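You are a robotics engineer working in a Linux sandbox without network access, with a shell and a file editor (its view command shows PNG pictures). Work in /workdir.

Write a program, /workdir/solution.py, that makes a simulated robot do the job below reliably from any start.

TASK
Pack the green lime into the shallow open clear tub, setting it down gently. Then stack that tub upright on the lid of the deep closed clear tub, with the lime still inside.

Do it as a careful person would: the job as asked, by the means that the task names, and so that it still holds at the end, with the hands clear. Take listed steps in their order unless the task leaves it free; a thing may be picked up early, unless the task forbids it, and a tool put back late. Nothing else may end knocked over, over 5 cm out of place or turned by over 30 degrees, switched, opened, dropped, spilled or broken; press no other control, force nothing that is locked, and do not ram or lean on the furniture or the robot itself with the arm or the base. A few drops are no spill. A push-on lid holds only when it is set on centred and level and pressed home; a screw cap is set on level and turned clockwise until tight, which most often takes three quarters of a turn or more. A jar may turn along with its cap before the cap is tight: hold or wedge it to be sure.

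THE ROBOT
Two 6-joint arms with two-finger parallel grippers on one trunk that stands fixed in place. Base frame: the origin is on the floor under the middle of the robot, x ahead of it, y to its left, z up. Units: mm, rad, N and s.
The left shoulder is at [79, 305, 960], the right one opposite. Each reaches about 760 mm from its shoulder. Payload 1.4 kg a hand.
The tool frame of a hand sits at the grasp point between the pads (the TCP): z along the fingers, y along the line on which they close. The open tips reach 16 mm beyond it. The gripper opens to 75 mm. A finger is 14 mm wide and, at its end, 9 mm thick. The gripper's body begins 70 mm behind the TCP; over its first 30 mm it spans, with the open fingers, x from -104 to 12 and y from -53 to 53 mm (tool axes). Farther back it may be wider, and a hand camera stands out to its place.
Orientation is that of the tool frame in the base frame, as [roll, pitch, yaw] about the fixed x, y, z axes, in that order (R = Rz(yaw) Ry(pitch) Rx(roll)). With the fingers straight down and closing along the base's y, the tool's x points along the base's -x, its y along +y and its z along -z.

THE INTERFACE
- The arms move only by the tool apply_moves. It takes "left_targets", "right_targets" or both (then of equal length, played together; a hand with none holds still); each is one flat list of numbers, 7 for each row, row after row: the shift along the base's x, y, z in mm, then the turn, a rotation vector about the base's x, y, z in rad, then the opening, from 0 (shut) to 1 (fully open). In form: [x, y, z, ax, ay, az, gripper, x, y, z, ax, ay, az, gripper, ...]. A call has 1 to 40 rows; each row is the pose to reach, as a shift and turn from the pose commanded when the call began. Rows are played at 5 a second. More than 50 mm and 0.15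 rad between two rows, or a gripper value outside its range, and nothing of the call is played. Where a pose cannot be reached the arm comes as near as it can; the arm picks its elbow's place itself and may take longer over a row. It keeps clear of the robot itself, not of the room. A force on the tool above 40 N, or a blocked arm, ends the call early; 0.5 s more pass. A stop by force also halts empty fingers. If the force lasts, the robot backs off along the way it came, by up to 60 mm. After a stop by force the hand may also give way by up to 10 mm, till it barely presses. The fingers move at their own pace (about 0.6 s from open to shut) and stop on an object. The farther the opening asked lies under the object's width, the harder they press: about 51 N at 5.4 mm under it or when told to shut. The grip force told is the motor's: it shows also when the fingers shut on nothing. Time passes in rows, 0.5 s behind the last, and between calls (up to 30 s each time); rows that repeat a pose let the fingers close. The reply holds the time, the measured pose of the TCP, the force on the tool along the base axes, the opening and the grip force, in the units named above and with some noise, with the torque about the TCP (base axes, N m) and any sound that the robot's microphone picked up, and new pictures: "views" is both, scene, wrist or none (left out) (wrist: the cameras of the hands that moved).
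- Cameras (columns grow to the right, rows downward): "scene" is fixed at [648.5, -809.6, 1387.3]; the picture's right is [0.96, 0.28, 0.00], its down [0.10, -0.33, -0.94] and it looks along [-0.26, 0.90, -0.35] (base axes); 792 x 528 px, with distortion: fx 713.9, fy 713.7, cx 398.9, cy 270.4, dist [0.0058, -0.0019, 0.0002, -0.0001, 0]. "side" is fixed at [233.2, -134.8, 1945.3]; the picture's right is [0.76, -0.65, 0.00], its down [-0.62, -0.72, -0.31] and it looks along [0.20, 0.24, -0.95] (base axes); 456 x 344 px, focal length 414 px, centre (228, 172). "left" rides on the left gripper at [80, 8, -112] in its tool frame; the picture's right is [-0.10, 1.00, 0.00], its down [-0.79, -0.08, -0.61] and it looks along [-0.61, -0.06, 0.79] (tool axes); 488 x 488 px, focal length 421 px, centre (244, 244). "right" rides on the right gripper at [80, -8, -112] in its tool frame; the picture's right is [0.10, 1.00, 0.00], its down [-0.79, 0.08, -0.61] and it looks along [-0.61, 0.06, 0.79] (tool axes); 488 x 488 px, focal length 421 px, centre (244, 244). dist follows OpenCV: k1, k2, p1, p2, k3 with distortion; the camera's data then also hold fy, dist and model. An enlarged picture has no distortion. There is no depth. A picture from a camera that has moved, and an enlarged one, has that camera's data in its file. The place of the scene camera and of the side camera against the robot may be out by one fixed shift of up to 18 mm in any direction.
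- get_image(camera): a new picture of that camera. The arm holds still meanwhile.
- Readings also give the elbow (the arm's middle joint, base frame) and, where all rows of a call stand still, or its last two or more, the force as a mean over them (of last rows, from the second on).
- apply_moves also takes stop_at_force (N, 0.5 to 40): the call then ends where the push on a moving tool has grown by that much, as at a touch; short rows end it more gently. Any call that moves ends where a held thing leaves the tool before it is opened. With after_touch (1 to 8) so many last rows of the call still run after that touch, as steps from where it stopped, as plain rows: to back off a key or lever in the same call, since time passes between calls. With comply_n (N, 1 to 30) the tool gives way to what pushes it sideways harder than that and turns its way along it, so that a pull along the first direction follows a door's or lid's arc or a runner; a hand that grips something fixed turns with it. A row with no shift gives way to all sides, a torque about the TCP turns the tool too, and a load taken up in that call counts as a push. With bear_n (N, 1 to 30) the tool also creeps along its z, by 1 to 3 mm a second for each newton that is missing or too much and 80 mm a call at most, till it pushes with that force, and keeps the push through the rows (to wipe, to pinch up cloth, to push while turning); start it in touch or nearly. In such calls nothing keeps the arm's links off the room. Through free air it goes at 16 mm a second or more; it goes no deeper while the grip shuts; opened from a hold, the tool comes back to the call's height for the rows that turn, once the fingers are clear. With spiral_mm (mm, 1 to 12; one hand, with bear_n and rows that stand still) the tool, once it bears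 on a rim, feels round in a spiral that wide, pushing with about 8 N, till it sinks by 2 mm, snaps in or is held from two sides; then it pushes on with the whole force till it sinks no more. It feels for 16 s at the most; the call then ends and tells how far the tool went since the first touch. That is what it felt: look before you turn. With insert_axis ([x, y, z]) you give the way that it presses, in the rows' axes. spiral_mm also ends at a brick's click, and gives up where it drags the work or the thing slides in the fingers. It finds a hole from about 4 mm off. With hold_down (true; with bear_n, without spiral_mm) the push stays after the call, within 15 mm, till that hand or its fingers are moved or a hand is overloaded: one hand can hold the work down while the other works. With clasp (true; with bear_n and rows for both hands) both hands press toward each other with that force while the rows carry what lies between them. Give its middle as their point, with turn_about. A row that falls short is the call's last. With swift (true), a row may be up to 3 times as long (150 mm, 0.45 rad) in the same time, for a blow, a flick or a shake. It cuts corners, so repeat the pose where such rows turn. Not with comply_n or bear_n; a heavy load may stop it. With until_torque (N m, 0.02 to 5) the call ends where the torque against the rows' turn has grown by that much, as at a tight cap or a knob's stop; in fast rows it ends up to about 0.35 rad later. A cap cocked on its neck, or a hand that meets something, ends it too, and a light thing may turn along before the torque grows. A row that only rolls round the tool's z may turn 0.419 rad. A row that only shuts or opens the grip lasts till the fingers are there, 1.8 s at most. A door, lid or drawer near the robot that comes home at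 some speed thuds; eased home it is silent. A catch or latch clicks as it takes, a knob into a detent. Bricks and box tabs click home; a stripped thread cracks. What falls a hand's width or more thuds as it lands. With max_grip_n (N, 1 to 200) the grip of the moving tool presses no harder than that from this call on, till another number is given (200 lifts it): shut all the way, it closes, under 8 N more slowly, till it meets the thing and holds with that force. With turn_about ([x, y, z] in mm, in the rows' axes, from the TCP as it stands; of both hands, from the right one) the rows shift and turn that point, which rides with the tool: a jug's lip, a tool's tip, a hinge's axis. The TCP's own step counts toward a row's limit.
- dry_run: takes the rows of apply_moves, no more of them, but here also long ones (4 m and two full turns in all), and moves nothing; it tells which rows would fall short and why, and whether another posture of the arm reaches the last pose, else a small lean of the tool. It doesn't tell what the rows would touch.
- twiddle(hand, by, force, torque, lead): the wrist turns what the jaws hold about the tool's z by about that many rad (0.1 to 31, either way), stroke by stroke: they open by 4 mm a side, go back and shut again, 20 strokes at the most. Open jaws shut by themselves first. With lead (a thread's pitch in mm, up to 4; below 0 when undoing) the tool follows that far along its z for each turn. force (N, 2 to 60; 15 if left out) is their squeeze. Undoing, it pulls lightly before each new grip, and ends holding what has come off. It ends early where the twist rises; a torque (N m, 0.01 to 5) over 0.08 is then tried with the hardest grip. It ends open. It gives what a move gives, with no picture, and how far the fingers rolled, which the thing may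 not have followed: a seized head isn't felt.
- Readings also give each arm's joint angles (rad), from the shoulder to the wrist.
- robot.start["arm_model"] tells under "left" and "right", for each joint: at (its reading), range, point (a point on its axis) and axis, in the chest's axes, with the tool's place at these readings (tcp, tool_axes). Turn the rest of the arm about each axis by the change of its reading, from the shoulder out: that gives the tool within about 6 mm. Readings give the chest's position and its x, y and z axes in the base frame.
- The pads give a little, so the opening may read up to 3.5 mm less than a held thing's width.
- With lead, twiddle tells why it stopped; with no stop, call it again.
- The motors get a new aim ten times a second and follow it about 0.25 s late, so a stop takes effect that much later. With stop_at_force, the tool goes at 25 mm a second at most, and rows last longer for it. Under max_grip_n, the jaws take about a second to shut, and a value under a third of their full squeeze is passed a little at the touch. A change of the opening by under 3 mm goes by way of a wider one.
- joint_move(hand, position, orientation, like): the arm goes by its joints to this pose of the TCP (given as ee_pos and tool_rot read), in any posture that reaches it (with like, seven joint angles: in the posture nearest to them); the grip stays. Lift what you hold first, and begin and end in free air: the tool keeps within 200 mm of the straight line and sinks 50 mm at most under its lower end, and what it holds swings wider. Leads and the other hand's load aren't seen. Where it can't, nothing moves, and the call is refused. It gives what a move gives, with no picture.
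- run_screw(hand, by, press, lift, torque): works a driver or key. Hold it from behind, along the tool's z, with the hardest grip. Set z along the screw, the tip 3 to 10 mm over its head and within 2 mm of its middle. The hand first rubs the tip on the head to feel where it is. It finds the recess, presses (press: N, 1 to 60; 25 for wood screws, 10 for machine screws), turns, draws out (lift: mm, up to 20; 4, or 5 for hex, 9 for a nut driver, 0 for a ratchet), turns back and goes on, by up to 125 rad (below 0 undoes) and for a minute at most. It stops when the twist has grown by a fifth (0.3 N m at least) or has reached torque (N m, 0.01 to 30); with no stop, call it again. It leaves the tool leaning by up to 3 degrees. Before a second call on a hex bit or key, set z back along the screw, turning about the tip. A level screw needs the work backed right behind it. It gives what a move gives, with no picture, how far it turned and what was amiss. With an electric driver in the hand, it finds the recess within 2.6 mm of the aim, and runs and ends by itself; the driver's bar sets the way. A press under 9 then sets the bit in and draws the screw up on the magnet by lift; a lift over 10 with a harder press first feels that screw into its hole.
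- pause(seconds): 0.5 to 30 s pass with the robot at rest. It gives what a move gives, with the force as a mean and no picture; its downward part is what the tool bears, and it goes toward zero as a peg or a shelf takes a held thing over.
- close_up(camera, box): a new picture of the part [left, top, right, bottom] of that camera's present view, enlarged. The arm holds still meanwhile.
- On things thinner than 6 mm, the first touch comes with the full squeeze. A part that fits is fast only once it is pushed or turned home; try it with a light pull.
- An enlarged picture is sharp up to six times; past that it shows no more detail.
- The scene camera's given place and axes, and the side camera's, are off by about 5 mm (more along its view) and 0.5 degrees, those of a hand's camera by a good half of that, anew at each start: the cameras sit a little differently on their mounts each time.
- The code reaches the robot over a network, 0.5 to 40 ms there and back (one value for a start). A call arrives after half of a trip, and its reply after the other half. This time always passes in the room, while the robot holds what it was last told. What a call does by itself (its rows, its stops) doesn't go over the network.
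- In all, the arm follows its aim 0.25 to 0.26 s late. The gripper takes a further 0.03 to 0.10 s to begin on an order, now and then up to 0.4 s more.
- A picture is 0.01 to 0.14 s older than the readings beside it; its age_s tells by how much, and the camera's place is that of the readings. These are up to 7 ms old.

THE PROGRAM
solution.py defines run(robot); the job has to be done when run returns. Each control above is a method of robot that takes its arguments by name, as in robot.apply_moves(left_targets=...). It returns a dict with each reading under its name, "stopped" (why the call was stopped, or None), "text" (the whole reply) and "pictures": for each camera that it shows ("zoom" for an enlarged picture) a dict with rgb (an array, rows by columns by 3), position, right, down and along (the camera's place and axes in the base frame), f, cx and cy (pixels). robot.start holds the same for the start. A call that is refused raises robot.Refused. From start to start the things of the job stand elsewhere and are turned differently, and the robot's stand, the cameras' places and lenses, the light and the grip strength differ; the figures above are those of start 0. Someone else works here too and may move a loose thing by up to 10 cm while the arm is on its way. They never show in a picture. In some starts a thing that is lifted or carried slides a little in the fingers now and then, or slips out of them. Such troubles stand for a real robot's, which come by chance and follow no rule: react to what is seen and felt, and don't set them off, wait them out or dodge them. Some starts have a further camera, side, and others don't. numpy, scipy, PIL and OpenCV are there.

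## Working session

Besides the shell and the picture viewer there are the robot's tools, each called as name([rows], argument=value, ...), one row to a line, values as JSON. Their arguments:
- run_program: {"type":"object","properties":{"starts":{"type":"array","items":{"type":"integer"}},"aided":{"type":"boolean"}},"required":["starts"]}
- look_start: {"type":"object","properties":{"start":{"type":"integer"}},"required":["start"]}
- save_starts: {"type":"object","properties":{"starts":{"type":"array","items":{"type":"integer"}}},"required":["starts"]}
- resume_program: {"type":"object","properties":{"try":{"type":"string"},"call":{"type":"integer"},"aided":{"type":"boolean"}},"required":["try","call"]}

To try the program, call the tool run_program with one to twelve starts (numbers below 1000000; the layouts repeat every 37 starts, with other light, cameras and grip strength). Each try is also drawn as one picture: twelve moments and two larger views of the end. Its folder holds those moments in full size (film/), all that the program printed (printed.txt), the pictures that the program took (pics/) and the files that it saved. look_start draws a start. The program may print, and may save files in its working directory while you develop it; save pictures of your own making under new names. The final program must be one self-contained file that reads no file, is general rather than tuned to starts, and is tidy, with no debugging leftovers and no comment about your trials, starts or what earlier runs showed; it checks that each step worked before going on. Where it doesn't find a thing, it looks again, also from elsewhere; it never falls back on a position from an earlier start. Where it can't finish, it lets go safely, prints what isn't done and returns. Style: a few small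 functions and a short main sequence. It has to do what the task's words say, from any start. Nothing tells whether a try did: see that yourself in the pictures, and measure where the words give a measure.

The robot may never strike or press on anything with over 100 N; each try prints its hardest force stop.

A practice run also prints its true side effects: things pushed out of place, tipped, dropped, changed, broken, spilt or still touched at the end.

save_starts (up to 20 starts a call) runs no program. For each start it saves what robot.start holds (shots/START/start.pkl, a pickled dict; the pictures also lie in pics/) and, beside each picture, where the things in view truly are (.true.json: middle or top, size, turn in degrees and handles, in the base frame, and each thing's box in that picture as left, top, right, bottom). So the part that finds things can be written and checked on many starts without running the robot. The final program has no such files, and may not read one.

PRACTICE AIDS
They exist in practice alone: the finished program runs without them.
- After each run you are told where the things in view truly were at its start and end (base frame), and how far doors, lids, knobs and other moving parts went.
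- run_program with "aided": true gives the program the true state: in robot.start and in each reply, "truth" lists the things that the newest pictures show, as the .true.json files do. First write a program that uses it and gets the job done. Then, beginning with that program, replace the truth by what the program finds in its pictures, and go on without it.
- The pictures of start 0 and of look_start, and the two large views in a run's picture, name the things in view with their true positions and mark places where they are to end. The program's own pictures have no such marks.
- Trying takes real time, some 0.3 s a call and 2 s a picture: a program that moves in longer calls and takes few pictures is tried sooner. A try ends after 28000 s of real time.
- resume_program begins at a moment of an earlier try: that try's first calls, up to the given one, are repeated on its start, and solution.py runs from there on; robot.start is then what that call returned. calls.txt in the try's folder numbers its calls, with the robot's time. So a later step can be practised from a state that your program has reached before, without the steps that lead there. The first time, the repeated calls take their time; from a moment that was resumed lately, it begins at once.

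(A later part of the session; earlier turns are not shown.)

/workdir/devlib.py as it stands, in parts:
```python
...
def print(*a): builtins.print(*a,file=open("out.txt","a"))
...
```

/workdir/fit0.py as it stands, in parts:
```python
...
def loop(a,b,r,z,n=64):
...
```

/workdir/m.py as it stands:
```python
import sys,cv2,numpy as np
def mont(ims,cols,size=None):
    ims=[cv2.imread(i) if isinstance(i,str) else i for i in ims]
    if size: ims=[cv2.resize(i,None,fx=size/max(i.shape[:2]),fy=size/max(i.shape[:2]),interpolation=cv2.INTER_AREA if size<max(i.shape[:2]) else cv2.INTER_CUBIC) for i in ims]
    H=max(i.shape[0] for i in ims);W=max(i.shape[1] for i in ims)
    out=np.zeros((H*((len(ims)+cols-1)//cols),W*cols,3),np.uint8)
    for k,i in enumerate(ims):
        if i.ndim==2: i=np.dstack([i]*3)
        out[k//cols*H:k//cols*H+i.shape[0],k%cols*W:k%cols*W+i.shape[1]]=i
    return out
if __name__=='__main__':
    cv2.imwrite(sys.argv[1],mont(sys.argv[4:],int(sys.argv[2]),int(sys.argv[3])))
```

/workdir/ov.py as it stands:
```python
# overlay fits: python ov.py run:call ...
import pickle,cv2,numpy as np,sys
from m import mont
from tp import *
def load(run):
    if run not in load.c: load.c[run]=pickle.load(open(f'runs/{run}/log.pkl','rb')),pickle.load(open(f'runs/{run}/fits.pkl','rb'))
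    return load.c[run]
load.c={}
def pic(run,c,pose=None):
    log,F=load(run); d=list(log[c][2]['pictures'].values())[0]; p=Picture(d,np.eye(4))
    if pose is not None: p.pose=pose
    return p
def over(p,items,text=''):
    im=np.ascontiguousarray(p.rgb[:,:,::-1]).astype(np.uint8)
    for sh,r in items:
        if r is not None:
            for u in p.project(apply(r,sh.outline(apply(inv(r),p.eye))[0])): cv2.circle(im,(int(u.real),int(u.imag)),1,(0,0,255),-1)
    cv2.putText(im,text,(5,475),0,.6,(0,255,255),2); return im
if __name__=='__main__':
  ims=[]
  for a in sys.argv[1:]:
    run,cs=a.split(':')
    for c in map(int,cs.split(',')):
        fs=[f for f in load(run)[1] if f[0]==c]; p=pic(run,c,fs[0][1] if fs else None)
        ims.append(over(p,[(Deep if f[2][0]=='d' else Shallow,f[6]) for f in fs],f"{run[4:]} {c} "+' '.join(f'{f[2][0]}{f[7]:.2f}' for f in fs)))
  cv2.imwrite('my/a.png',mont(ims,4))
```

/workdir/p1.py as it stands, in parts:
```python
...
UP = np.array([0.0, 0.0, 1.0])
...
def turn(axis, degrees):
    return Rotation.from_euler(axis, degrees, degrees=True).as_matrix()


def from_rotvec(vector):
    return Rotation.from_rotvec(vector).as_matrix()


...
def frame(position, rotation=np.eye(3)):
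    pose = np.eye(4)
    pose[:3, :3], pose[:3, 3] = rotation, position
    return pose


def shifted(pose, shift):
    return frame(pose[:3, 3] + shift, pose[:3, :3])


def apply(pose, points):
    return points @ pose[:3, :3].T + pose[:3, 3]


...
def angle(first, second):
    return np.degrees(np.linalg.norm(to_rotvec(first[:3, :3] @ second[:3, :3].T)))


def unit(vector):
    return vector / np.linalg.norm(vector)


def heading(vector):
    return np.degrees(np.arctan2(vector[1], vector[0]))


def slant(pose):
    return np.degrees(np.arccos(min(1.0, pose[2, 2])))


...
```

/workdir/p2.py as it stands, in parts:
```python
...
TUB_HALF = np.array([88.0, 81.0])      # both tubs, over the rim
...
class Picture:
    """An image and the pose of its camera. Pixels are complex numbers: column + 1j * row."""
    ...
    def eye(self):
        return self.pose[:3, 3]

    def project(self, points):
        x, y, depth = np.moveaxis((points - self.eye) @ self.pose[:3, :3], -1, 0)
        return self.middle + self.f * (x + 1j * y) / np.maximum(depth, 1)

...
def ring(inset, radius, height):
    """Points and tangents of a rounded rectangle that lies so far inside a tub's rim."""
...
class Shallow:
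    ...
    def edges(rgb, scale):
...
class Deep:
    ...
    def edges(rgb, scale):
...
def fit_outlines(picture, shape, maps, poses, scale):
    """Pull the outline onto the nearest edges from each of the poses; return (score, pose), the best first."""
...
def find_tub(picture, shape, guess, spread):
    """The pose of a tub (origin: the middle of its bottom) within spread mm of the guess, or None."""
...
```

```bash
cd /workdir; cat tp.py; cat > wl.py <<'E'
# watcher calibration before deep-levelling at the seat stage
import pickle,sys,glob,numpy as np
from tp import *
np.set_printoptions(suppress=True,linewidth=200,precision=1)
for d in sorted(sum([glob.glob('runs/'+a) for a in sys.argv[1:]],[])):
    try: log=pickle.load(open(d+'/log.pkl','rb')); F=pickle.load(open(d+'/fits.pkl','rb'))
    except: continue
    for j,f in enumerate(F[:-2]):
        if f[2][0]=='d' and f[4]==130 and F[j+1][4]==40 and f[6] is not None and F[j+1][6] is not None:
            g,h=F[j+1],F[j+2]
            fix=f[1]@inv(g[1])
            T={t['name']:t for t in log[g[0]][2]['truth']}
            s=fix@g[6]; lt=T['leaf tub']
            e=apply(s,UP*32.5)-lt['centre']
            o=f"{d[5:]} {f[0]} pre-level shallow err {e} slant {slant(s):.1f} true {lt['tilt']}"
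            if h[6] is not None:
                dd=fix@h[6]; ed=apply(dd,UP*50)-T['clear tub']['centre']
                o+=f" deep err {ed} slant {slant(dd):.1f} {np.degrees(dd[:2,2])} rel {ed-e} sc {h[7]:.2f} sight {heading(g[1][:3,2]):.0f}"
            print(o)
E
python wl.py '023*' '024*' '025*'
```

```text
import pickle,glob,json,time,types,sys
exec(open('p1.py').read()+open('p2.py').read()+open('p3.py').read())
np.set_printoptions(suppress=True,linewidth=200,precision=1)
def truth(s):
    T={}
    for f in glob.glob(f'shots/{s}/pics/*.true.json'):
        j=json.load(open(f)); j=j if isinstance(j,list) else j.get('things',j)
        for t in j: T[t['name']]=t
    return T
def desc(p,tub):
    g,goal,pull=p; G=goal@g
    return f"grip {(G-goal)[:3,3].round()} tilt {round(np.degrees(np.arccos(-G[2,2])))} az {round(heading(G[:3,2]))} pull {pull} swing {angle(goal,tub):.0f}"
if __name__=='__main__':
  for s in range(int(sys.argv[1]),37,2):
    T=truth(s); st=pickle.load(open(f'shots/{s}/start.pkl','rb')); left,right=[Arm(types.SimpleNamespace(start=st),h) for h in('left','right')]
    tub=frame(np.r_[T['leaf tub']['centre'][:2],900],turn('z',T['leaf tub']['yaw'])); deep=frame(np.r_[T['clear tub']['centre'][:2],900],turn('z',-90)); lime=np.array([0,0,27.])
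    t0=time.time(); p=plan_carry(left,tub,lime,lid_goals(deep),deep)
    if p: print(s,tub[:2,3],deep[:2,3],desc(p,tub),round(time.time()-t0,1)); continue
    for a in (left,right):
        p=plan_carry(a,tub,lime,handy_goals(deep),deep)
        if p:
            q=plan_carry(left,p[1],lime,lid_goals(deep),deep); print(s,tub[:2,3],deep[:2,3],'TWO',a.side,desc(p,tub),'then',q and desc(q,p[1]),round(time.time()-t0,1))
        else: print(s,'none',a.side)
023_start14 31 pre-level shallow err [ 56.2 355.7 -37.5] slant 33.9 true 0 deep err [ 24.6 -13.7 -26.8] slant 35.8 [ -6.2 -32.9] rel [ -31.6 -369.4   10.7] sc 0.57 sight 83
023_start14 48 pre-level shallow err [ 3.  -0.3  6.2] slant 1.8 true 3 deep err [1.1 2.3 7.6] slant 1.9 [ 0.7 -1.7] rel [-1.8  2.6  1.4] sc 0.58 sight 89
023_start16 31 pre-level shallow err [135.9 377.7 -31.6] slant 23.5 true 0 deep err [ 50.4 -24.5 -33.7] slant 22.7 [ -4.1 -21.8] rel [ -85.5 -402.2   -2. ] sc 0.41 sight 73
023_start16 48 pre-level shallow err [0.1 1.4 4.4] slant 4.4 true 4 deep err [0.3 0.3 6.9] slant 1.4 [0.1 1.3] rel [ 0.3 -1.1  2.5] sc 0.49 sight 90
023_start17 31 pre-level shallow err [ 50.1 289.6 -28.7] slant 17.8 true 0 deep err [ 21.3 -26.3 -28.8] slant 21.0 [ -2.9 -20.3] rel [ -28.8 -315.9   -0.1] sc 0.58 sight 84
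023_start17 48 pre-level shallow err [-9.4  7.4 -3.2] slant 5.6 true 5 deep err [-12.2   7.1  -2.4] slant 0.7 [0.8 0.1] rel [-2.8 -0.3  0.8] sc 0.52 sight 86
023_start18 29 pre-level shallow err [ 18.8 237.4 -35.1] slant 51.4 true 0 deep err [ 29.  -34.3 -40.1] slant 49.3 [-25.4 -35.3] rel [  10.2 -271.7   -5. ] sc 0.58 sight 87
023_start18 46 pre-level shallow err [ 9.6 -9.  -1. ] slant 3.8 true 4 deep err [ 10.4 -12.1   0.9] slant 0.3 [-0.5  0.6] rel [ 0.8 -3.1  1.9] sc 0.51 sight 90
023_start19 41 pre-level shallow err [ 20.5 303.5 -54.6] slant 34.3 true 0 deep err [ 17.3 -28.  -35.1] slant 38.2 [-11.8 -33.4] rel [  -3.2 -331.6   19.5] sc 0.51 sight 83
023_start19 58 pre-level shallow err [-4.6  7.  20.6] slant 4.0 true 4 deep err [-6.4 13.1 25.1] slant 4.3 [ 0.2 -4.3] rel [-1.8  6.2  4.5] sc 0.55 sight 89
023_start20 29 pre-level shallow err [ 71.7 197.6 -29.9] slant 48.7 true 0 deep err [ 31.2 -35.1 -53.2] slant 44.9 [-22.5 -33.6] rel [ -40.5 -232.7  -23.4] sc 0.56 sight 88
023_start20 46 pre-level shallow err [  3.  -11.    3.2] slant 1.3 true 1 deep err [  2.4 -11.5   6.6] slant 0.4 [0.1 0.5] rel [-0.7 -0.5  3.4] sc 0.51 sight 89
023_start22 30 pre-level shallow err [ 76.4 243.4 -49.7] slant 47.4 true 0 deep err [ 23.4   7.8 -53.5] slant 46.6 [-10.7  40.2] rel [ -53.  -235.7   -3.8] sc 0.74 sight -84
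023_start22 59 pre-level shallow err [ 39.6 286.2 -51.7] slant 34.6 true 0 deep err [ 13.1 -21.1 -52.7] slant 34.8 [ -7.7 -31.8] rel [ -26.5 -307.3   -1. ] sc 0.58 sight 85
023_start22 76 pre-level shallow err [-8.8  6.3 -4.2] slant 1.6 true 1 deep err [-12.4  -3.1   3.5] slant 1.5 [ 1.3 -0.7] rel [-3.6 -9.4  7.8] sc 0.51 sight 88
023_start23 29 pre-level shallow err [117.2 248.7 -19.7] slant 48.9 true 0 deep err [ 37. -41. -39.] slant 50.0 [-22.9 -37.4] rel [ -80.2 -289.7  -19.3] sc 0.56 sight 86
023_start23 46 pre-level shallow err [ 3.  -6.1 -5.5] slant 1.2 true 1 deep err [ 2.2 -9.9 -4.6] slant 2.1 [0.1 2.1] rel [-0.8 -3.8  0.9] sc 0.57 sight 90
023_start24 29 pre-level shallow err [-21.2 292.7 -40.7] slant 33.1 true 0 deep err [ 50.8 -27.2 -33.1] slant 35.0 [-14.4 -29.5] rel [  72.  -320.     7.6] sc 0.58 sight 87
023_start24 46 pre-level shallow err [ 5.9 -5.7 14.4] slant 1.7 true 1 deep err [ 3.3 -0.5 17.5] slant 3.5 [ 0.9 -3.4] rel [-2.6  5.2  3.1] sc 0.58 sight 89
024_start21 70 pre-level shallow err [-10.9  10.3   0.6] slant 7.4 true 7 deep err [-13.2  10.1   2.7] slant 1.5 [ 1.2 -0.9] rel [-2.4 -0.1  2.1] sc 0.46 sight 88
024_start25 46 pre-level shallow err [-2.3  5.3  2.7] slant 6.9 true 7 deep err [-3.3  2.2  5.2] slant 1.2 [0.5 1.2] rel [-1.  -3.   2.5] sc 0.48 sight 89
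024_start26 74 pre-level shallow err [-4.1 -0.9  8.3] slant 2.5 true 1 deep err [-6.5  2.8 10.2] slant 2.4 [ 0.3 -2.4] rel [-2.3  3.6  1.9] sc 0.56 sight 89
024_start27 46 pre-level shallow err [ 15.4 -17.8   3.8] slant 4.3 true 4 deep err [ 16.1 -18.6   5.8] slant 0.9 [-0.9  0.5] rel [ 0.6 -0.8  2. ] sc 0.55 sight 90
024_start28 76 pre-level shallow err [-0.3  4.4  7.2] slant 0.6 true 1 deep err [-1.4  1.9 11.7] slant 1.9 [-0.2 -1.9] rel [-1.1 -2.5  4.5] sc 0.52 sight 89
024_start29 70 pre-level shallow err [-3.5  0.2 -6.6] slant 1.9 true 0 deep err [-4.  -5.7 -3.6] slant 0.9 [-0.2 -0.6] rel [-0.5 -5.9  3. ] sc 0.53 sight 90
024_start30 46 pre-level shallow err [ 6.8 -9.4  4.9] slant 0.9 true 1 deep err [ 5.8 -9.6  6.8] slant 0.9 [-0.  -0.7] rel [-1.  -0.2  1.9] sc 0.53 sight 88
024_start31 84 pre-level shallow err [-1.6  5.5  8.6] slant 7.4 true 7 deep err [-2.2  4.9 11.3] slant 0.9 [-0.2 -0.8] rel [-0.6 -0.6  2.6] sc 0.46 sight 89
024_start32 48 pre-level shallow err [-10.2   2.3 -14.7] slant 1.7 true 1 deep err [-11.2  -5.4 -13.8] slant 3.0 [0.4 3.1] rel [-1.  -7.7  0.9] sc 0.51 sight 89
024_start33 48 pre-level shallow err [-17.5  18.5   1.8] slant 3.9 true 1 deep err [-25.5  19.6   7.7] slant 4.4 [ 2.8 -3.2] rel [-8.   1.2  5.8] sc 0.52 sight 85
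025_start10 76 pre-level shallow err [-9.9 11.8  3.2] slant 3.4 true 3 deep err [-11.8   8.7   6. ] slant 0.2 [ 0.2 -0.4] rel [-1.8 -3.1  2.8] sc 0.51 sight 89
025_start15 50 pre-level shallow err [-16.3  12.   24.1] slant 9.1 true 6 deep err [-13.3  29.6   5.4] slant 4.4 [ 2.2 -3.9] rel [  3.   17.7 -18.7] sc 0.45 sight 88
025_start15 98 pre-level shallow err [-21.3  12.3  22.4] slant 12.8 true 10 deep err [-18.1  29.3   0.6] slant 2.7 [ 2.  -1.8] rel [  3.2  17.  -21.8] sc 0.46 sight 88
025_start15 146 pre-level shallow err [-22.6  11.3  19.4] slant 7.4 true 5 deep err [-27.4  13.9  21.5] slant 3.0 [ 2.2 -2. ] rel [-4.8  2.6  2.1] sc 0.51 sight 87
025_start30 47 pre-level shallow err [  9.9 -11.2   8.7] slant 0.9 true 1 deep err [10.5 -8.9  9.3] slant 1.2 [-0.2 -1.2] rel [0.6 2.3 0.6] sc 0.46 sight 88
025_start31 105 pre-level shallow err [-1.6  5.5  6.9] slant 8.4 true 8 deep err [-2.7  4.1  8.9] slant 0.6 [ 0.3 -0.7] rel [-1.1 -1.3  2. ] sc 0.49 sight 89
025_start34 49 pre-level shallow err [-12.8   7.5   5. ] slant 1.2 true 2 deep err [-14.8   6.9   6.6] slant 2.3 [1.2 2. ] rel [-1.9 -0.6  1.6] sc 0.53 sight 88
025_start35 50 pre-level shallow err [-20.7  11.7  20.1] slant 6.9 true 4 deep err [-25.5  12.9  22.9] slant 2.8 [ 2.1 -2. ] rel [-4.8  1.2  2.8] sc 0.58 sight 88
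025_start36 47 pre-level shallow err [-2.8  4.8  5.4] slant 4.3 true 4 deep err [-2.7  5.5  6.4] slant 1.4 [ 0.1 -1.4] rel [0.1 0.7 1. ] sc 0.53 sight 88
025_start4 47 pre-level shallow err [19.9 -9.3  6.5] slant 4.9 true 3 deep err [19.8 -6.9  7.7] slant 3.7 [-0.3 -3.7] rel [-0.1  2.5  1.2] sc 0.48 sight 89
025_start6 49 pre-level shallow err [ 9.8 -7.7 12.6] slant 4.3 true 3 deep err [10.1 -4.5 13.5] slant 1.6 [-0.6  1.5] rel [0.4 3.1 0.9] sc 0.52 sight 90
025_start7 49 pre-level shallow err [ 0.3 -6.7  1.2] slant 4.1 true 4 deep err [  9.8   3.5 -23.3] slant 1.1 [0.1 0.8] rel [  9.5  10.2 -24.5] sc 0.46 sight 89
025_start7 97 pre-level shallow err [ 1.5 -6.   1.8] slant 3.9 true 5 deep err [ 0.6 -8.2  9.6] slant 2.5 [-0.6 -2.6] rel [-0.9 -2.2  7.7] sc 0.45 sight 90
```

```bash
cd /workdir; cat > z1.py <<'E'
from ov import *
ims=[]
for run,c in (('025_start7',50),('025_start15',51),('025_start30',48)):
    fs=[f for f in load(run)[1] if f[0]==c]; p=pic(run,c,fs[0][1])
    im=p.rgb[:,:,::-1].astype(np.uint8)[0:360,200:488]
    t=cv2.GaussianBlur(np.log((p.rgb[...,2]+15)/(p.rgb[...,0]+15)),(0,0),1.2)[0:360,200:488]
    m=np.median(t); t=np.clip((t-m)*900+128,0,255).astype(np.uint8)
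    g=im.astype(float); g=np.clip((g-np.median(g))*2.5+128,0,255).astype(np.uint8)
    ims.append(np.vstack([cv2.resize(g,None,fx=2,fy=2,interpolation=cv2.INTER_CUBIC),cv2.cvtColor(cv2.resize(t,None,fx=2,fy=2,interpolation=cv2.INTER_CUBIC),cv2.COLOR_GRAY2BGR)]))
cv2.imwrite('my/a.png',np.hstack(ims))
E
python z1.py
```

```text
(no output)
```

View /workdir/my/a.png

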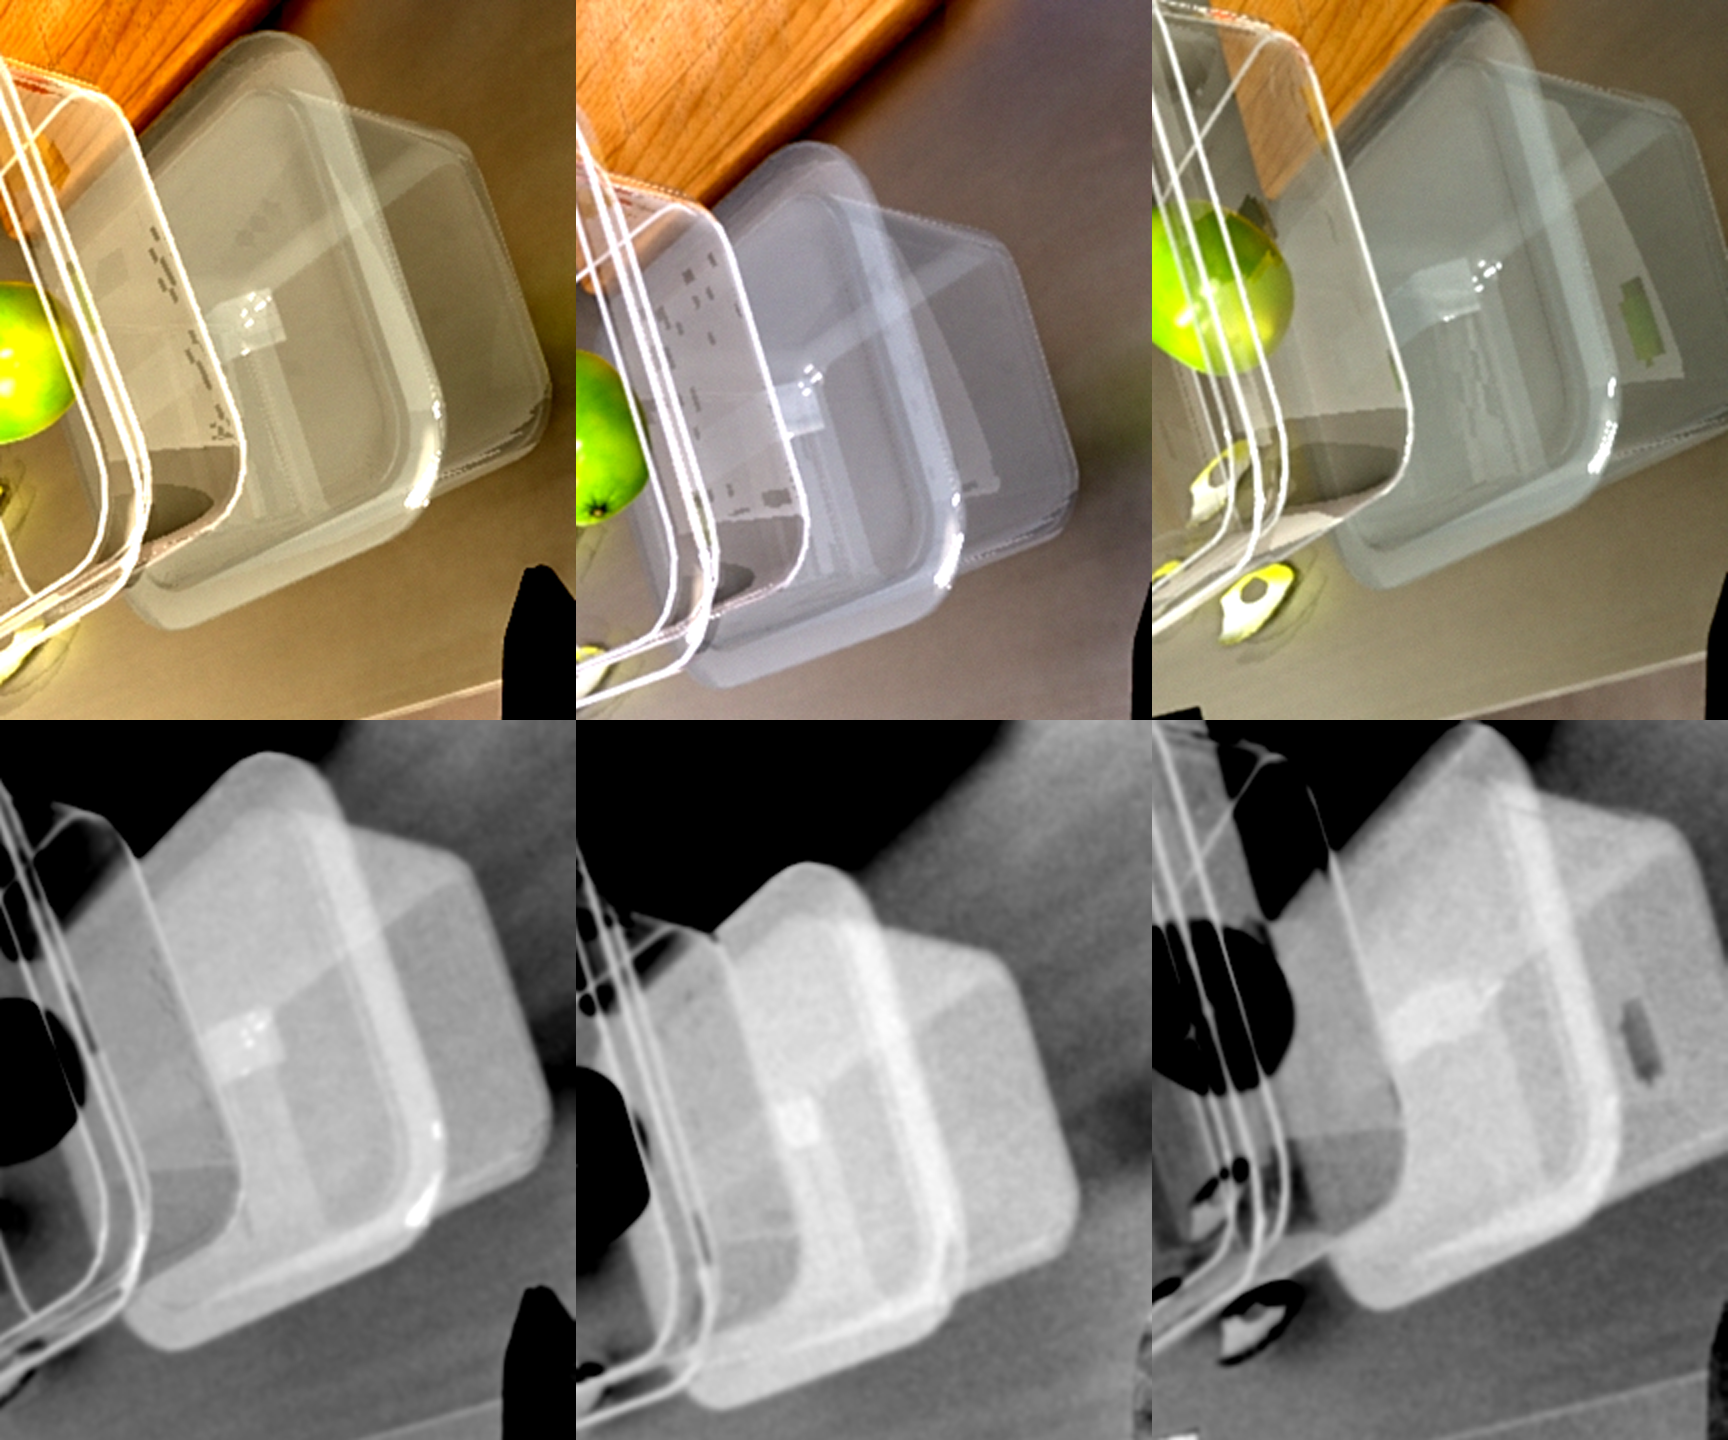

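```bash
cd /workdir; cat > dset.py <<'E'
import pickle,sys,glob,numpy as np
from tp import *
D=[]
for d in sorted(glob.glob('runs/02[2-5]*')):
    try: log=pickle.load(open(d+'/log.pkl','rb')); F=pickle.load(open(d+'/fits.pkl','rb'))
    except: continue
    n=0
    for j,f in enumerate(F[:-1]):
        if f[2][0]=='s' and f[4]==40 and f[6] is not None and F[j+1][0]==f[0] and F[j+1][2][0]=='d':
            first=F[j-1][2][0]=='d' and F[j-1][4]==130
            if not first and j+2<len(F) and F[j+2][4]==40: continue
            T={t['name']:t for t in log[f[0]][2]['truth']}
            data=list(log[f[0]][2]['pictures'].values())[0]
            rel=turn('z',T['clear tub']['yaw']).T@(np.array(T['leaf tub']['centre'])-T['clear tub']['centre'])
            item=dict(name=f'{d[5:]}:{f[0]}',data=data,pose=f[1],shallow=f[6],guess=F[j+1][3],deep=F[j+1][6],rel=np.array(T['leaf tub']['centre'])-T['clear tub']['centre'],first=first,true=T['clear tub']['centre'])
            if first:
                g=F[j-1]; item.update(full=list(log[g[0]][2]['pictures'].values())[0],fullpose=g[1],fullguess=g[3])
            D.append(item)
pickle.dump(D,open('my/dset.pkl','wb')); print(len(D),sum(d['first'] for d in D))
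E
python dset.py
cat > d1.py <<'E'
from tp import *
D=pickle.load(open('my/dset.pkl','rb'))
def P(d):
    p=Picture(d['data'],np.eye(4)); p.pose=d['pose']; return p
def relerr(d,deep):
    R=deep[:3,:3]; yaw=heading(R[:,0]); R=R@turn('z',-round(yaw/90)*90)
    return R.T@(apply(d['shallow'],32.5*UP)-apply(deep,50*UP))-d['rel']
if __name__=='__main__':
  for d in D:
    if d['deep'] is not None: print(d['name'],d['first'],relerr(d,d['deep']))
E
python d1.py | awk '{printf "%s | ",$0; if(NR%3==0)print ""}'
```

```text
70 35
022_start11:48 True [ 1.7  5.8 -5.4] | 022_start11:54 False [ 0.9  3.4 -3.1] | 022_start5:71 True [ 0.1  4.7 -5.4] | 
022_start5:79 False [ 1.9  4.8 -5. ] | 022_start9:74 True [ 0.2  1.9 -1.3] | 022_start9:76 False [ 0.5  2.9 -2.7] | 
023_start14:49 True [ 0.   1.7 -1.5] | 023_start14:53 False [ 1.5  2.  -2.6] | 023_start16:49 True [-0.7 -1.7 -2.2] | 
023_start16:55 False [ 0.6  2.9 -2.6] | 023_start17:49 True [ 1.   0.  -0.8] | 023_start17:63 False [ 0.1  1.8 -1.9] | 
023_start18:47 True [ 0.4  1.7 -1.8] | 023_start18:55 False [ 0.9  3.7 -3.6] | 023_start19:59 True [ 0.8  4.  -5. ] | 
023_start19:69 False [ 0.5  2.9 -4.2] | 023_start20:47 True [ 0.4 -0.2 -3.4] | 023_start20:51 False [ 0.4  4.6 -5.2] | 
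023_start22:77 True [ 1.2 11.  -7.9] | 023_start22:83 False [ 1.5  3.4 -3.5] | 023_start23:47 True [ 0.5 -1.1 -0.8] | 
023_start23:49 False [ 0.2  0.8 -1.1] | 023_start24:47 True [-0.2  3.  -3.5] | 023_start24:51 False [ 0.3  3.2 -3.2] | 
024_start21:71 True [-0.2  2.  -2.1] | 024_start21:75 False [ 1.3  3.5 -4. ] | 024_start25:47 True [-0.2  0.2 -2.4] | 
024_start25:55 False [ 0.8  3.1 -3.7] | 024_start26:75 True [ 1.6  2.2 -1.8] | 024_start26:79 False [ 0.7  1.5 -3.2] | 
024_start27:47 True [ 0.8  0.1 -2. ] | 024_start27:51 False [ 0.9  4.  -3.7] | 024_start28:77 True [ 1.6  6.9 -4.7] | 
024_start28:81 False [ 0.   2.1 -1.2] | 024_start29:71 True [ 1.7  6.4 -3.1] | 024_start29:75 False [-0.   1.  -2.7] | 
024_start30:47 True [ 1.1  1.7 -2. ] | 024_start30:49 False [ 1.2  4.9 -3. ] | 024_start31:85 True [ 1.2  2.4 -2.8] | 
024_start31:95 False [ 1.   2.7 -3.1] | 024_start32:49 True [ 0.1 -0.1 -0.6] | 024_start32:53 False [ 1.   1.4 -1.3] | 
024_start33:49 True [ 1.7  6.2 -5.7] | 024_start33:59 False [ 0.7  1.9 -1.6] | 025_start10:77 True [ 1.4  3.9 -2.8] | 
025_start10:87 False [ 1.1  2.  -3.2] | 025_start15:51 True [-8.5 -7.7 19.1] | 025_start15:61 False [ -9.5 -16.7  23.1] | 
025_start15:99 True [ -8.3 -12.2  21.8] | 025_start15:111 False [ -8.8 -13.9  22.8] | 025_start15:147 True [ 0.4  1.5 -1.9] | 
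025_start15:151 False [ 1.8  4.6 -4. ] | 025_start30:48 True [-0.3  0.5 -0.6] | 025_start30:58 False [ 1.3  4.5 -5.1] | 
025_start31:106 True [ 0.9  2.8 -2.2] | 025_start31:110 False [ 0.4  0.4 -0.7] | 025_start34:50 True [-1.  -4.3 -1.4] | 
025_start34:56 False [-0.   3.6 -3.6] | 025_start35:51 True [ 0.1  3.2 -2.4] | 025_start35:59 False [ 1.2  2.4 -2.7] | 
025_start36:48 True [-0.2  2.6 -1.2] | 025_start36:52 False [ 0.2  1.6 -0.4] | 025_start4:48 True [ 0.6  6.  -1.2] | 
025_start4:52 False [ 0.9  1.6 -1.4] | 025_start6:50 True [ 0.9 -6.6 -0.7] | 025_start6:54 False [ 0.7  0.3 -1.2] | 
025_start7:50 True [ -9.8 -12.3  24.5] | 025_start7:60 False [ -9.6 -16.2  26.8] | 025_start7:98 True [ 2.1  8.5 -8.1] | 
025_start7:104 False [ 1.7  2.2 -1.9] | 
```

```bash
cd /workdir; cat > d2.py <<'E'
from d1 import *
from m import mont
class Deep2(Deep):
    samples=160
    skirt=ring(0,37,94)
    @classmethod
    def outline(cls, eye):
        def facing(loop):
            return np.cross(eye - loop[0], loop[1])[:, 2] > 0
        def bearing(loop):
            return np.angle(((loop[0] - eye) @ [1, 1j, 0]) / (-eye @ [1, 1j, 0]))
        body = bearing(cls.neck)
        parts = [cls.lid[:, ~facing(cls.lid)], cls.skirt[:, facing(cls.skirt)], cls.foot[:, facing(cls.foot)]]
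        for corner, sense in ((body.argmin(), 1), (body.argmax(), -1)):
            wall = cls.neck[0, corner] - cls.foot[0, corner]
            parts.append([cls.foot[0, corner] + np.outer(np.linspace(0.1, 0.7, 8), wall), [sense * unit(wall)] * 8])
        return np.hstack(parts)
if __name__=='__main__':
    ims=[]
    for n in ('025_start15:147','025_start7:104','023_start23:47','024_start32:49','025_start36:48','025_start30:48'):
        d=next(d for d in D if d['name']==n); p=P(d); deep=d['deep']
        t=cv2.GaussianBlur(np.log((p.rgb[...,2]+15)/(p.rgb[...,0]+15)),(0,0),1.0)
        c=p.project(apply(deep,60*UP)); m=np.median(t[int(c.imag)-20:int(c.imag)+20,int(c.real)-20:int(c.real)+20])
        t=cv2.cvtColor(cv2.resize(np.clip((t-m)*1200+190,0,255).astype(np.uint8),None,fx=2,fy=2,interpolation=cv2.INTER_CUBIC),cv2.COLOR_GRAY2BGR)
        for u in p.project(apply(deep,Deep2.outline(apply(inv(deep),p.eye))[0])): cv2.circle(t,(int(2*u.real+1),int(2*u.imag+1)),1,(0,0,255),-1)
        x,y=int(np.clip(2*c.real-330,0,976-640)),int(np.clip(2*c.imag-330,0,976-680))
        ims.append(t[y:y+680,x:x+640])
    cv2.imwrite('my/a.png',np.vstack([np.hstack(ims[:3]),np.hstack(ims[3:])]))
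E
python d2.py
```

```text
(no output)
```

View /workdir/my/a.png

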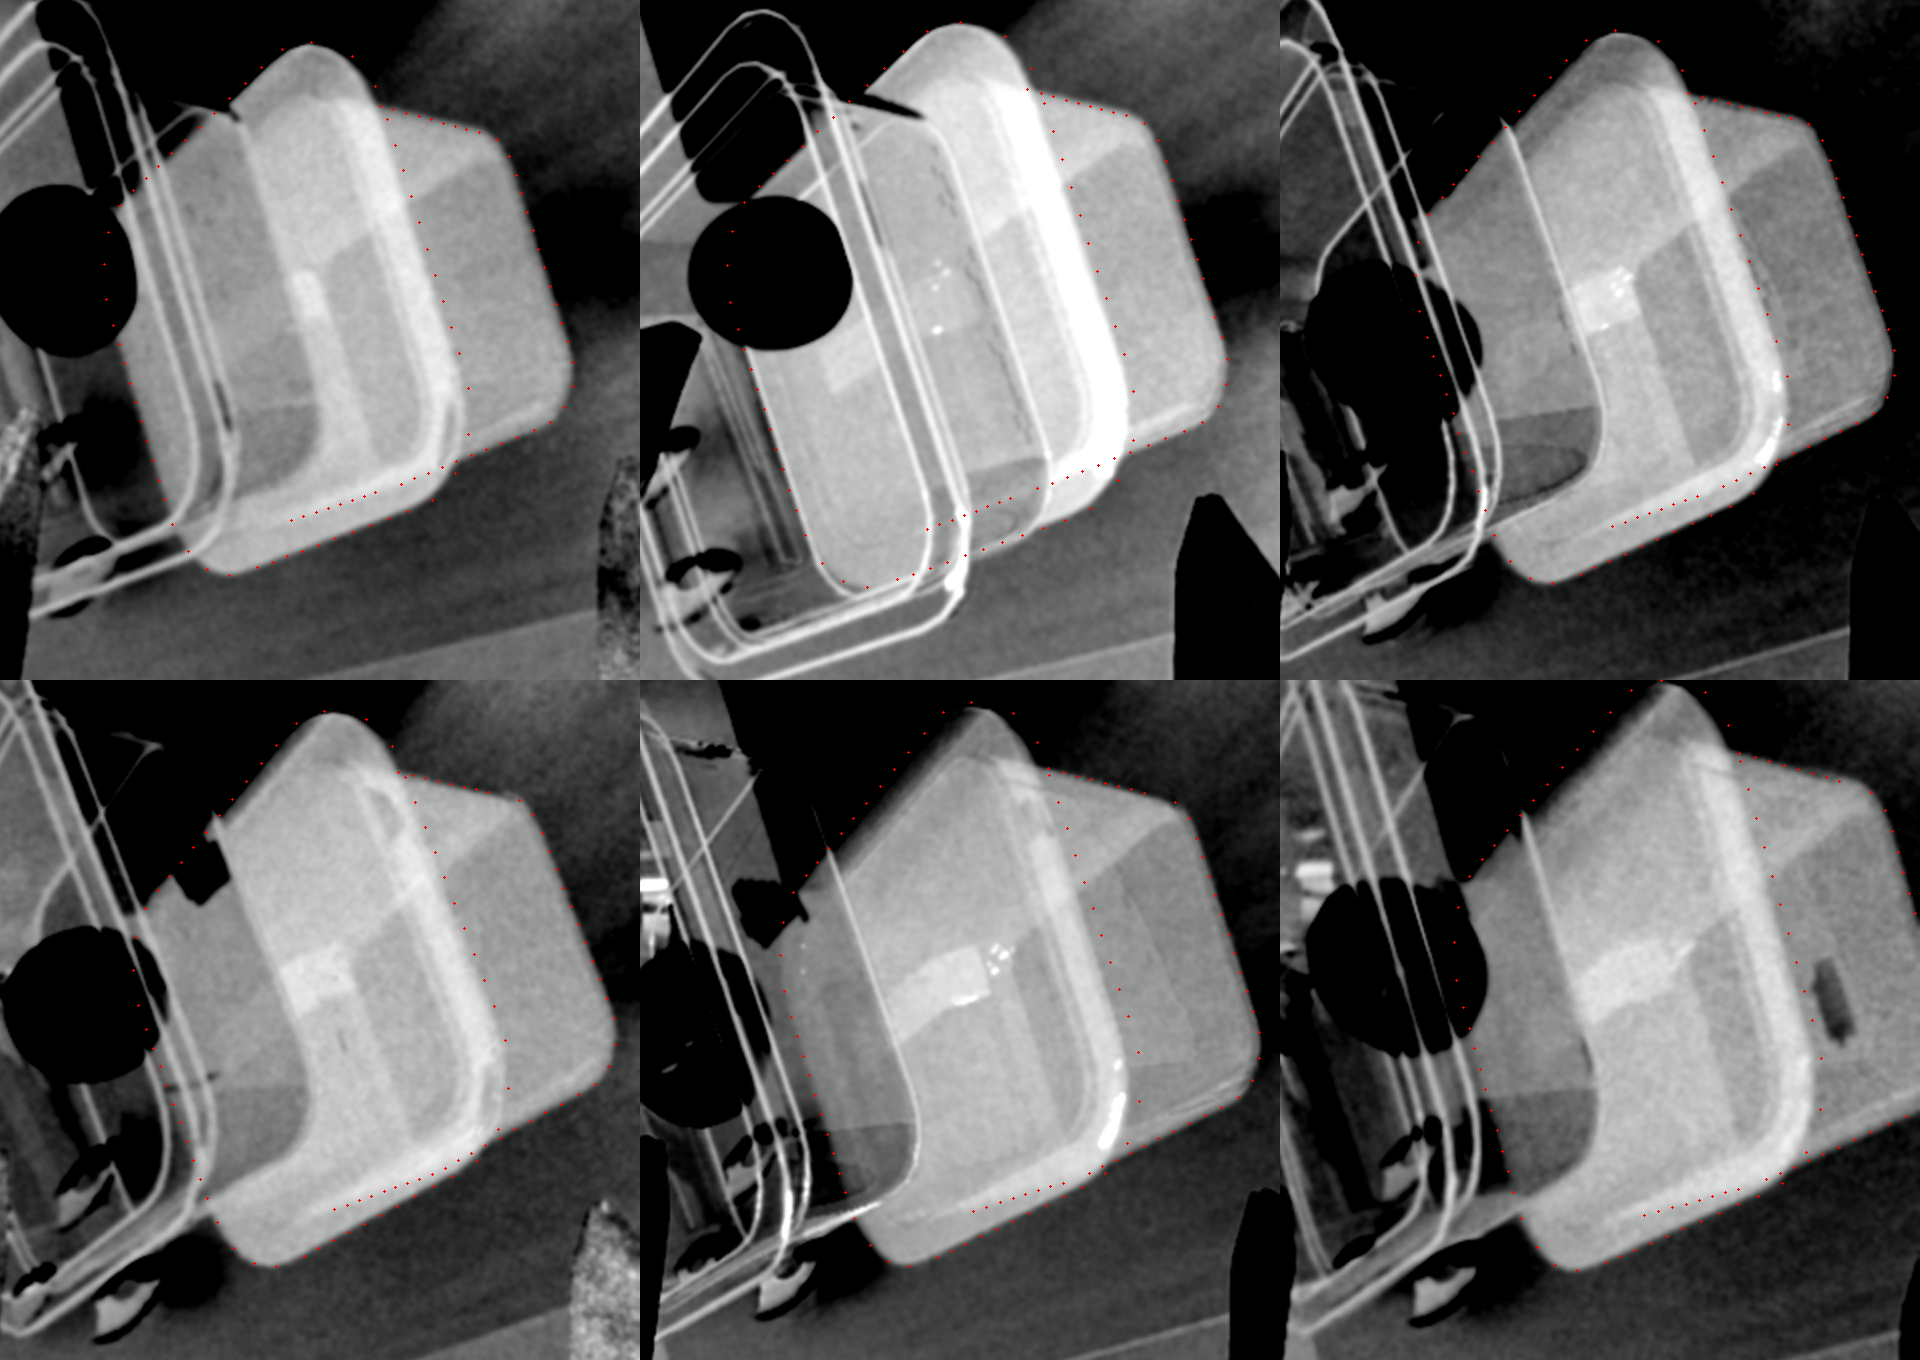

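```bash
cd /workdir; cat > d3.py <<'E'
from d1 import *
import sys,time
def make(zl=100,inl=0,rl=37,inn=14.4,inf=20.6,zf=7,rf=23,sat=0.02):
  class Deep2(Deep):
    lid, neck, foot = ring(inl, rl, zl), ring(inn, 23, 89), ring(inf, rf, zf)
    @classmethod
    def outline(cls, eye):
        bearings = np.angle(((cls.neck[0] - eye) @ [1, 1j, 0]) / (-eye @ [1, 1j, 0]))
        parts = [cls.foot[:, np.cross(eye - cls.foot[0], cls.foot[1])[:, 2] > 0]]
        for corner, sense in ((bearings.argmin(), 1), (bearings.argmax(), -1)):
            wall = cls.neck[0, corner] - cls.foot[0, corner]
            parts.append([cls.foot[0, corner] + np.outer(np.linspace(0.1, 0.7, 8), wall), [sense * unit(wall)] * 8])
        body = np.hstack(parts)
        at_lid = eye + (body[0] - eye) * ((100 - eye[2]) / (body[0, :, 2:] - eye[2]))
        return np.hstack([cls.lid, body[:, (np.abs(at_lid[:, :2]) > TUB_HALF - 3).any(1)]])
  return Deep2
if __name__=='__main__':
  S=make(); E=[]
  for d in D[int(sys.argv[1])::2]:
    r=find_tub(P(d),S,d['guess'],15); e=relerr(d,r); E.append(e); print(d['name'],e,f'{find_tub.score:.2f}')
  print(np.mean(E,0),np.std(E,0))
E
export OMP_NUM_THREADS=1 OPENBLAS_NUM_THREADS=1; (python d3.py 0 > my/o0 & python d3.py 1 > my/o1; wait); paste my/o0 my/o1
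```

```text
022_start11:48 [ 1.7  6.5 -6.5] 0.55	022_start11:54 [0.7 1.  1.4] 0.49
022_start5:71 [ 1.3  2.2 -1.1] 0.53	022_start5:79 [ 1.8  4.9 -4.9] 0.55
022_start9:74 [ 0.3  1.9 -0.1] 0.58	022_start9:76 [ 0.6  3.3 -1.8] 0.53
023_start14:49 [-0.   2.4 -1. ] 0.59	023_start14:53 [ 1.5  2.7 -1.4] 0.54
023_start16:49 [-0.2  1.2 -0.5] 0.50	023_start16:55 [ 0.6  3.1 -2. ] 0.49
023_start17:49 [0.8 0.9 0.4] 0.54	023_start17:63 [-0.2  1.9 -0.9] 0.54
023_start18:47 [ 0.6  2.9 -1.6] 0.52	023_start18:55 [ 1.1  3.7 -3.2] 0.46
023_start19:59 [ 1.2  3.7 -3.3] 0.54	023_start19:69 [ 0.7  3.7 -3.4] 0.52
023_start20:47 [ 0.5  2.7 -1.9] 0.47	023_start20:51 [ 0.6  5.2 -5.2] 0.48
023_start22:77 [ 0.7  1.7 -0.7] 0.51	023_start22:83 [ 1.3  2.8 -1.7] 0.50
023_start23:47 [0.9 0.9 0.8] 0.59	023_start23:49 [0.2 1.2 0.2] 0.51
023_start24:47 [ 0.1  3.7 -2.6] 0.59	023_start24:51 [ 0.3  3.2 -2.7] 0.55
024_start21:71 [ 0.4  2.4 -1.2] 0.46	024_start21:75 [ 1.3  3.5 -3.4] 0.48
024_start25:47 [-0.1  1.9 -1.5] 0.44	024_start25:55 [ 1.   3.6 -3.4] 0.47
024_start26:75 [ 1.6  2.4 -1. ] 0.57	024_start26:79 [ 0.6  2.1 -1.9] 0.51
024_start27:47 [ 0.4  1.7 -0.9] 0.57	024_start27:51 [ 1.   4.1 -3.7] 0.53
024_start28:77 [ 2.   5.8 -3.6] 0.52	024_start28:81 [ 0.   2.4 -0.8] 0.53
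024_start29:71 [ 1.7  5.6 -3.6] 0.54	024_start29:75 [ 0.4  2.1 -0.6] 0.52
024_start30:47 [ 1.3  2.5 -1.9] 0.52	024_start30:49 [ 1.5  5.2 -4.7] 0.48
024_start31:85 [ 1.5  3.4 -2.4] 0.47	024_start31:95 [ 0.9  3.  -2.5] 0.52
024_start32:49 [0.4 1.4 0.1] 0.48	024_start32:53 [1.2 1.2 0. ] 0.51
024_start33:49 [ 1.1  5.5 -4.2] 0.53	024_start33:59 [ 0.5  1.9 -0.9] 0.52
025_start10:77 [ 1.6  4.  -2.2] 0.52	025_start10:87 [ 0.9  2.3 -1.8] 0.50
025_start15:51 [-8.2 -8.3 21.1] 0.43	025_start15:61 [ -9.2 -15.   26.7] 0.44
025_start15:99 [ -8.3 -11.1  22.6] 0.45	025_start15:111 [ -9.  -12.9  24.3] 0.46
025_start15:147 [ 0.5  2.4 -1.1] 0.51	025_start15:151 [ 1.3  4.2 -3.4] 0.50
025_start30:48 [-0.2  1.4 -0.1] 0.46	025_start30:58 [ 1.5  5.  -4.5] 0.49
025_start31:106 [ 1.   3.3 -2. ] 0.50	025_start31:110 [ 0.7  1.6 -0.4] 0.50
025_start34:50 [ 0.1  2.2 -0.9] 0.53	025_start34:56 [-0.3  1.3 -0.4] 0.51
025_start35:51 [-0.1  3.7 -1.9] 0.57	025_start35:59 [ 0.8  2.7 -1.4] 0.54
025_start36:48 [-0.3  2.1 -0.7] 0.54	025_start36:52 [ 0.2  1.5 -0.1] 0.50
025_start4:48 [ 1.   4.2 -1.9] 0.47	025_start4:52 [ 0.8  2.2 -1.1] 0.45
025_start6:50 [ 0.6  1.8 -0.3] 0.54	025_start6:54 [0.6 0.7 0. ] 0.52
025_start7:50 [ -9.8 -11.   25.4] 0.48	025_start7:60 [-10.8 -15.4  30.8] 0.44
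025_start7:98 [ 2.   8.3 -7.8] 0.46	025_start7:104 [ 1.3  2.4 -0.5] 0.49
[-0.1  1.9  0.3] [2.7 4.  7.2]	[-0.1  1.3  0.6] [3.  5.  8.4]
```

```bash
cd /workdir; cat > d4.py <<'E'
from d3 import *
S=make()
for d in D:
    if abs(relerr(d,d['deep'])[2])>7.5:
        p=P(d); good=shifted(d['deep'],relerr(d,d['deep']))
        scale = p.f / np.linalg.norm(good[:3, 3] + 50 * UP - p.eye); maps=S.edges(p.rgb,scale)
        rnd=np.random.default_rng(0)
        fits=fit_outlines(p,S,maps,[good@frame(rnd.normal(0,2,3),from_rotvec(rnd.normal(0,.03,3))) for _ in range(30)],scale)
        r=find_tub(p,S,d['guess'],15)
        print(d['name'],f'{fits[0][0]:.2f}',relerr(d,fits[0][1]),f'vs {find_tub.score:.2f}',relerr(d,r), [round(f[0],2) for f in fits[::4]])
E
python d4.py
```

```text
023_start22:77 0.50 [ 1.2  8.8 -7.6] vs 0.51 [ 0.7  1.7 -0.7] [np.float64(0.5), np.float64(0.49), np.float64(0.49), np.float64(0.48), np.float64(0.46), np.float64(0.45), np.float64(0.45), np.float64(0.44)]
025_start15:51 0.43 [-8.1 -7.9 20.5] vs 0.43 [-8.2 -8.3 21.1] [np.float64(0.43), np.float64(0.42), np.float64(0.41), np.float64(0.41), np.float64(0.4), np.float64(0.39), np.float64(0.34), np.float64(0.33)]
025_start15:61 0.44 [ -9.2 -14.3  25.8] vs 0.44 [ -9.2 -15.   26.7] [np.float64(0.44), np.float64(0.43), np.float64(0.43), np.float64(0.42), np.float64(0.42), np.float64(0.41), np.float64(0.39), np.float64(0.29)]
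025_start15:99 0.45 [ -7.9 -11.3  23. ] vs 0.45 [ -8.3 -11.1  22.6] [np.float64(0.45), np.float64(0.45), np.float64(0.44), np.float64(0.44), np.float64(0.43), np.float64(0.41), np.float64(0.33), np.float64(0.3)]
025_start15:111 0.47 [ -8.6 -13.2  24.2] vs 0.46 [ -9.  -12.9  24.3] [np.float64(0.47), np.float64(0.46), np.float64(0.45), np.float64(0.45), np.float64(0.45), np.float64(0.38), np.float64(0.28), np.float64(0.25)]
025_start7:50 0.39 [-8.9 -2.2 17.1] vs 0.48 [ -9.8 -11.   25.4] [np.float64(0.39), np.float64(0.37), np.float64(0.37), np.float64(0.37), np.float64(0.36), np.float64(0.36), np.float64(0.35), np.float64(0.32)]
025_start7:60 0.41 [-8.4 -4.  17. ] vs 0.44 [-10.8 -15.4  30.8] [np.float64(0.41), np.float64(0.39), np.float64(0.38), np.float64(0.38), np.float64(0.38), np.float64(0.36), np.float64(0.36), np.float64(0.34)]
025_start7:98 0.45 [ 2.1  7.6 -7. ] vs 0.46 [ 2.   8.3 -7.8] [np.float64(0.45), np.float64(0.44), np.float64(0.44), np.float64(0.44), np.float64(0.43), np.float64(0.43), np.float64(0.43), np.float64(0.42)]
```

```bash
cd /workdir; cat > d5.py <<'E'
from d3 import *
S=make(); ims=[]
for n in ('025_start7:50','025_start15:51','025_start15:147'):
    d=next(d for d in D if d['name']==n); p=P(d); deep=shifted(d['deep'],relerr(d,d['deep']))
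    t=cv2.GaussianBlur(np.log((p.rgb[...,2]+15)/(p.rgb[...,0]+15)),(0,0),1.0)
    c=p.project(apply(deep,60*UP)); m=np.median(t[int(c.imag)-20:int(c.imag)+20,int(c.real)-20:int(c.real)+20])
    t=cv2.cvtColor(cv2.resize(np.clip((t-m)*800+160,0,255).astype(np.uint8),None,fx=2,fy=2,interpolation=cv2.INTER_CUBIC),cv2.COLOR_GRAY2BGR)
    scale = p.f / np.linalg.norm(deep[:3, 3] + 50 * UP - p.eye); maps=S.edges(p.rgb,scale)
    e=cv2.cvtColor(cv2.resize((maps.max(0)*255).astype(np.uint8),None,fx=2,fy=2),cv2.COLOR_GRAY2BGR)
    for im in (t,e):
      for q,col in ((deep,(0,255,0)),(d['deep'],(0,0,255))):
        for u in p.project(apply(q,S.outline(apply(inv(q),p.eye))[0])): cv2.circle(im,(int(2*u.real+1),int(2*u.imag+1)),2,col,-1)
    x,y=int(np.clip(2*c.real-330,0,976-640)),int(np.clip(2*c.imag-330,0,976-680))
    ims.append(np.vstack([t[y:y+680,x:x+640],e[y:y+680,x:x+640]]))
cv2.imwrite('my/a.png',np.hstack(ims))
E
python d5.py
```

```text
(no output)
```

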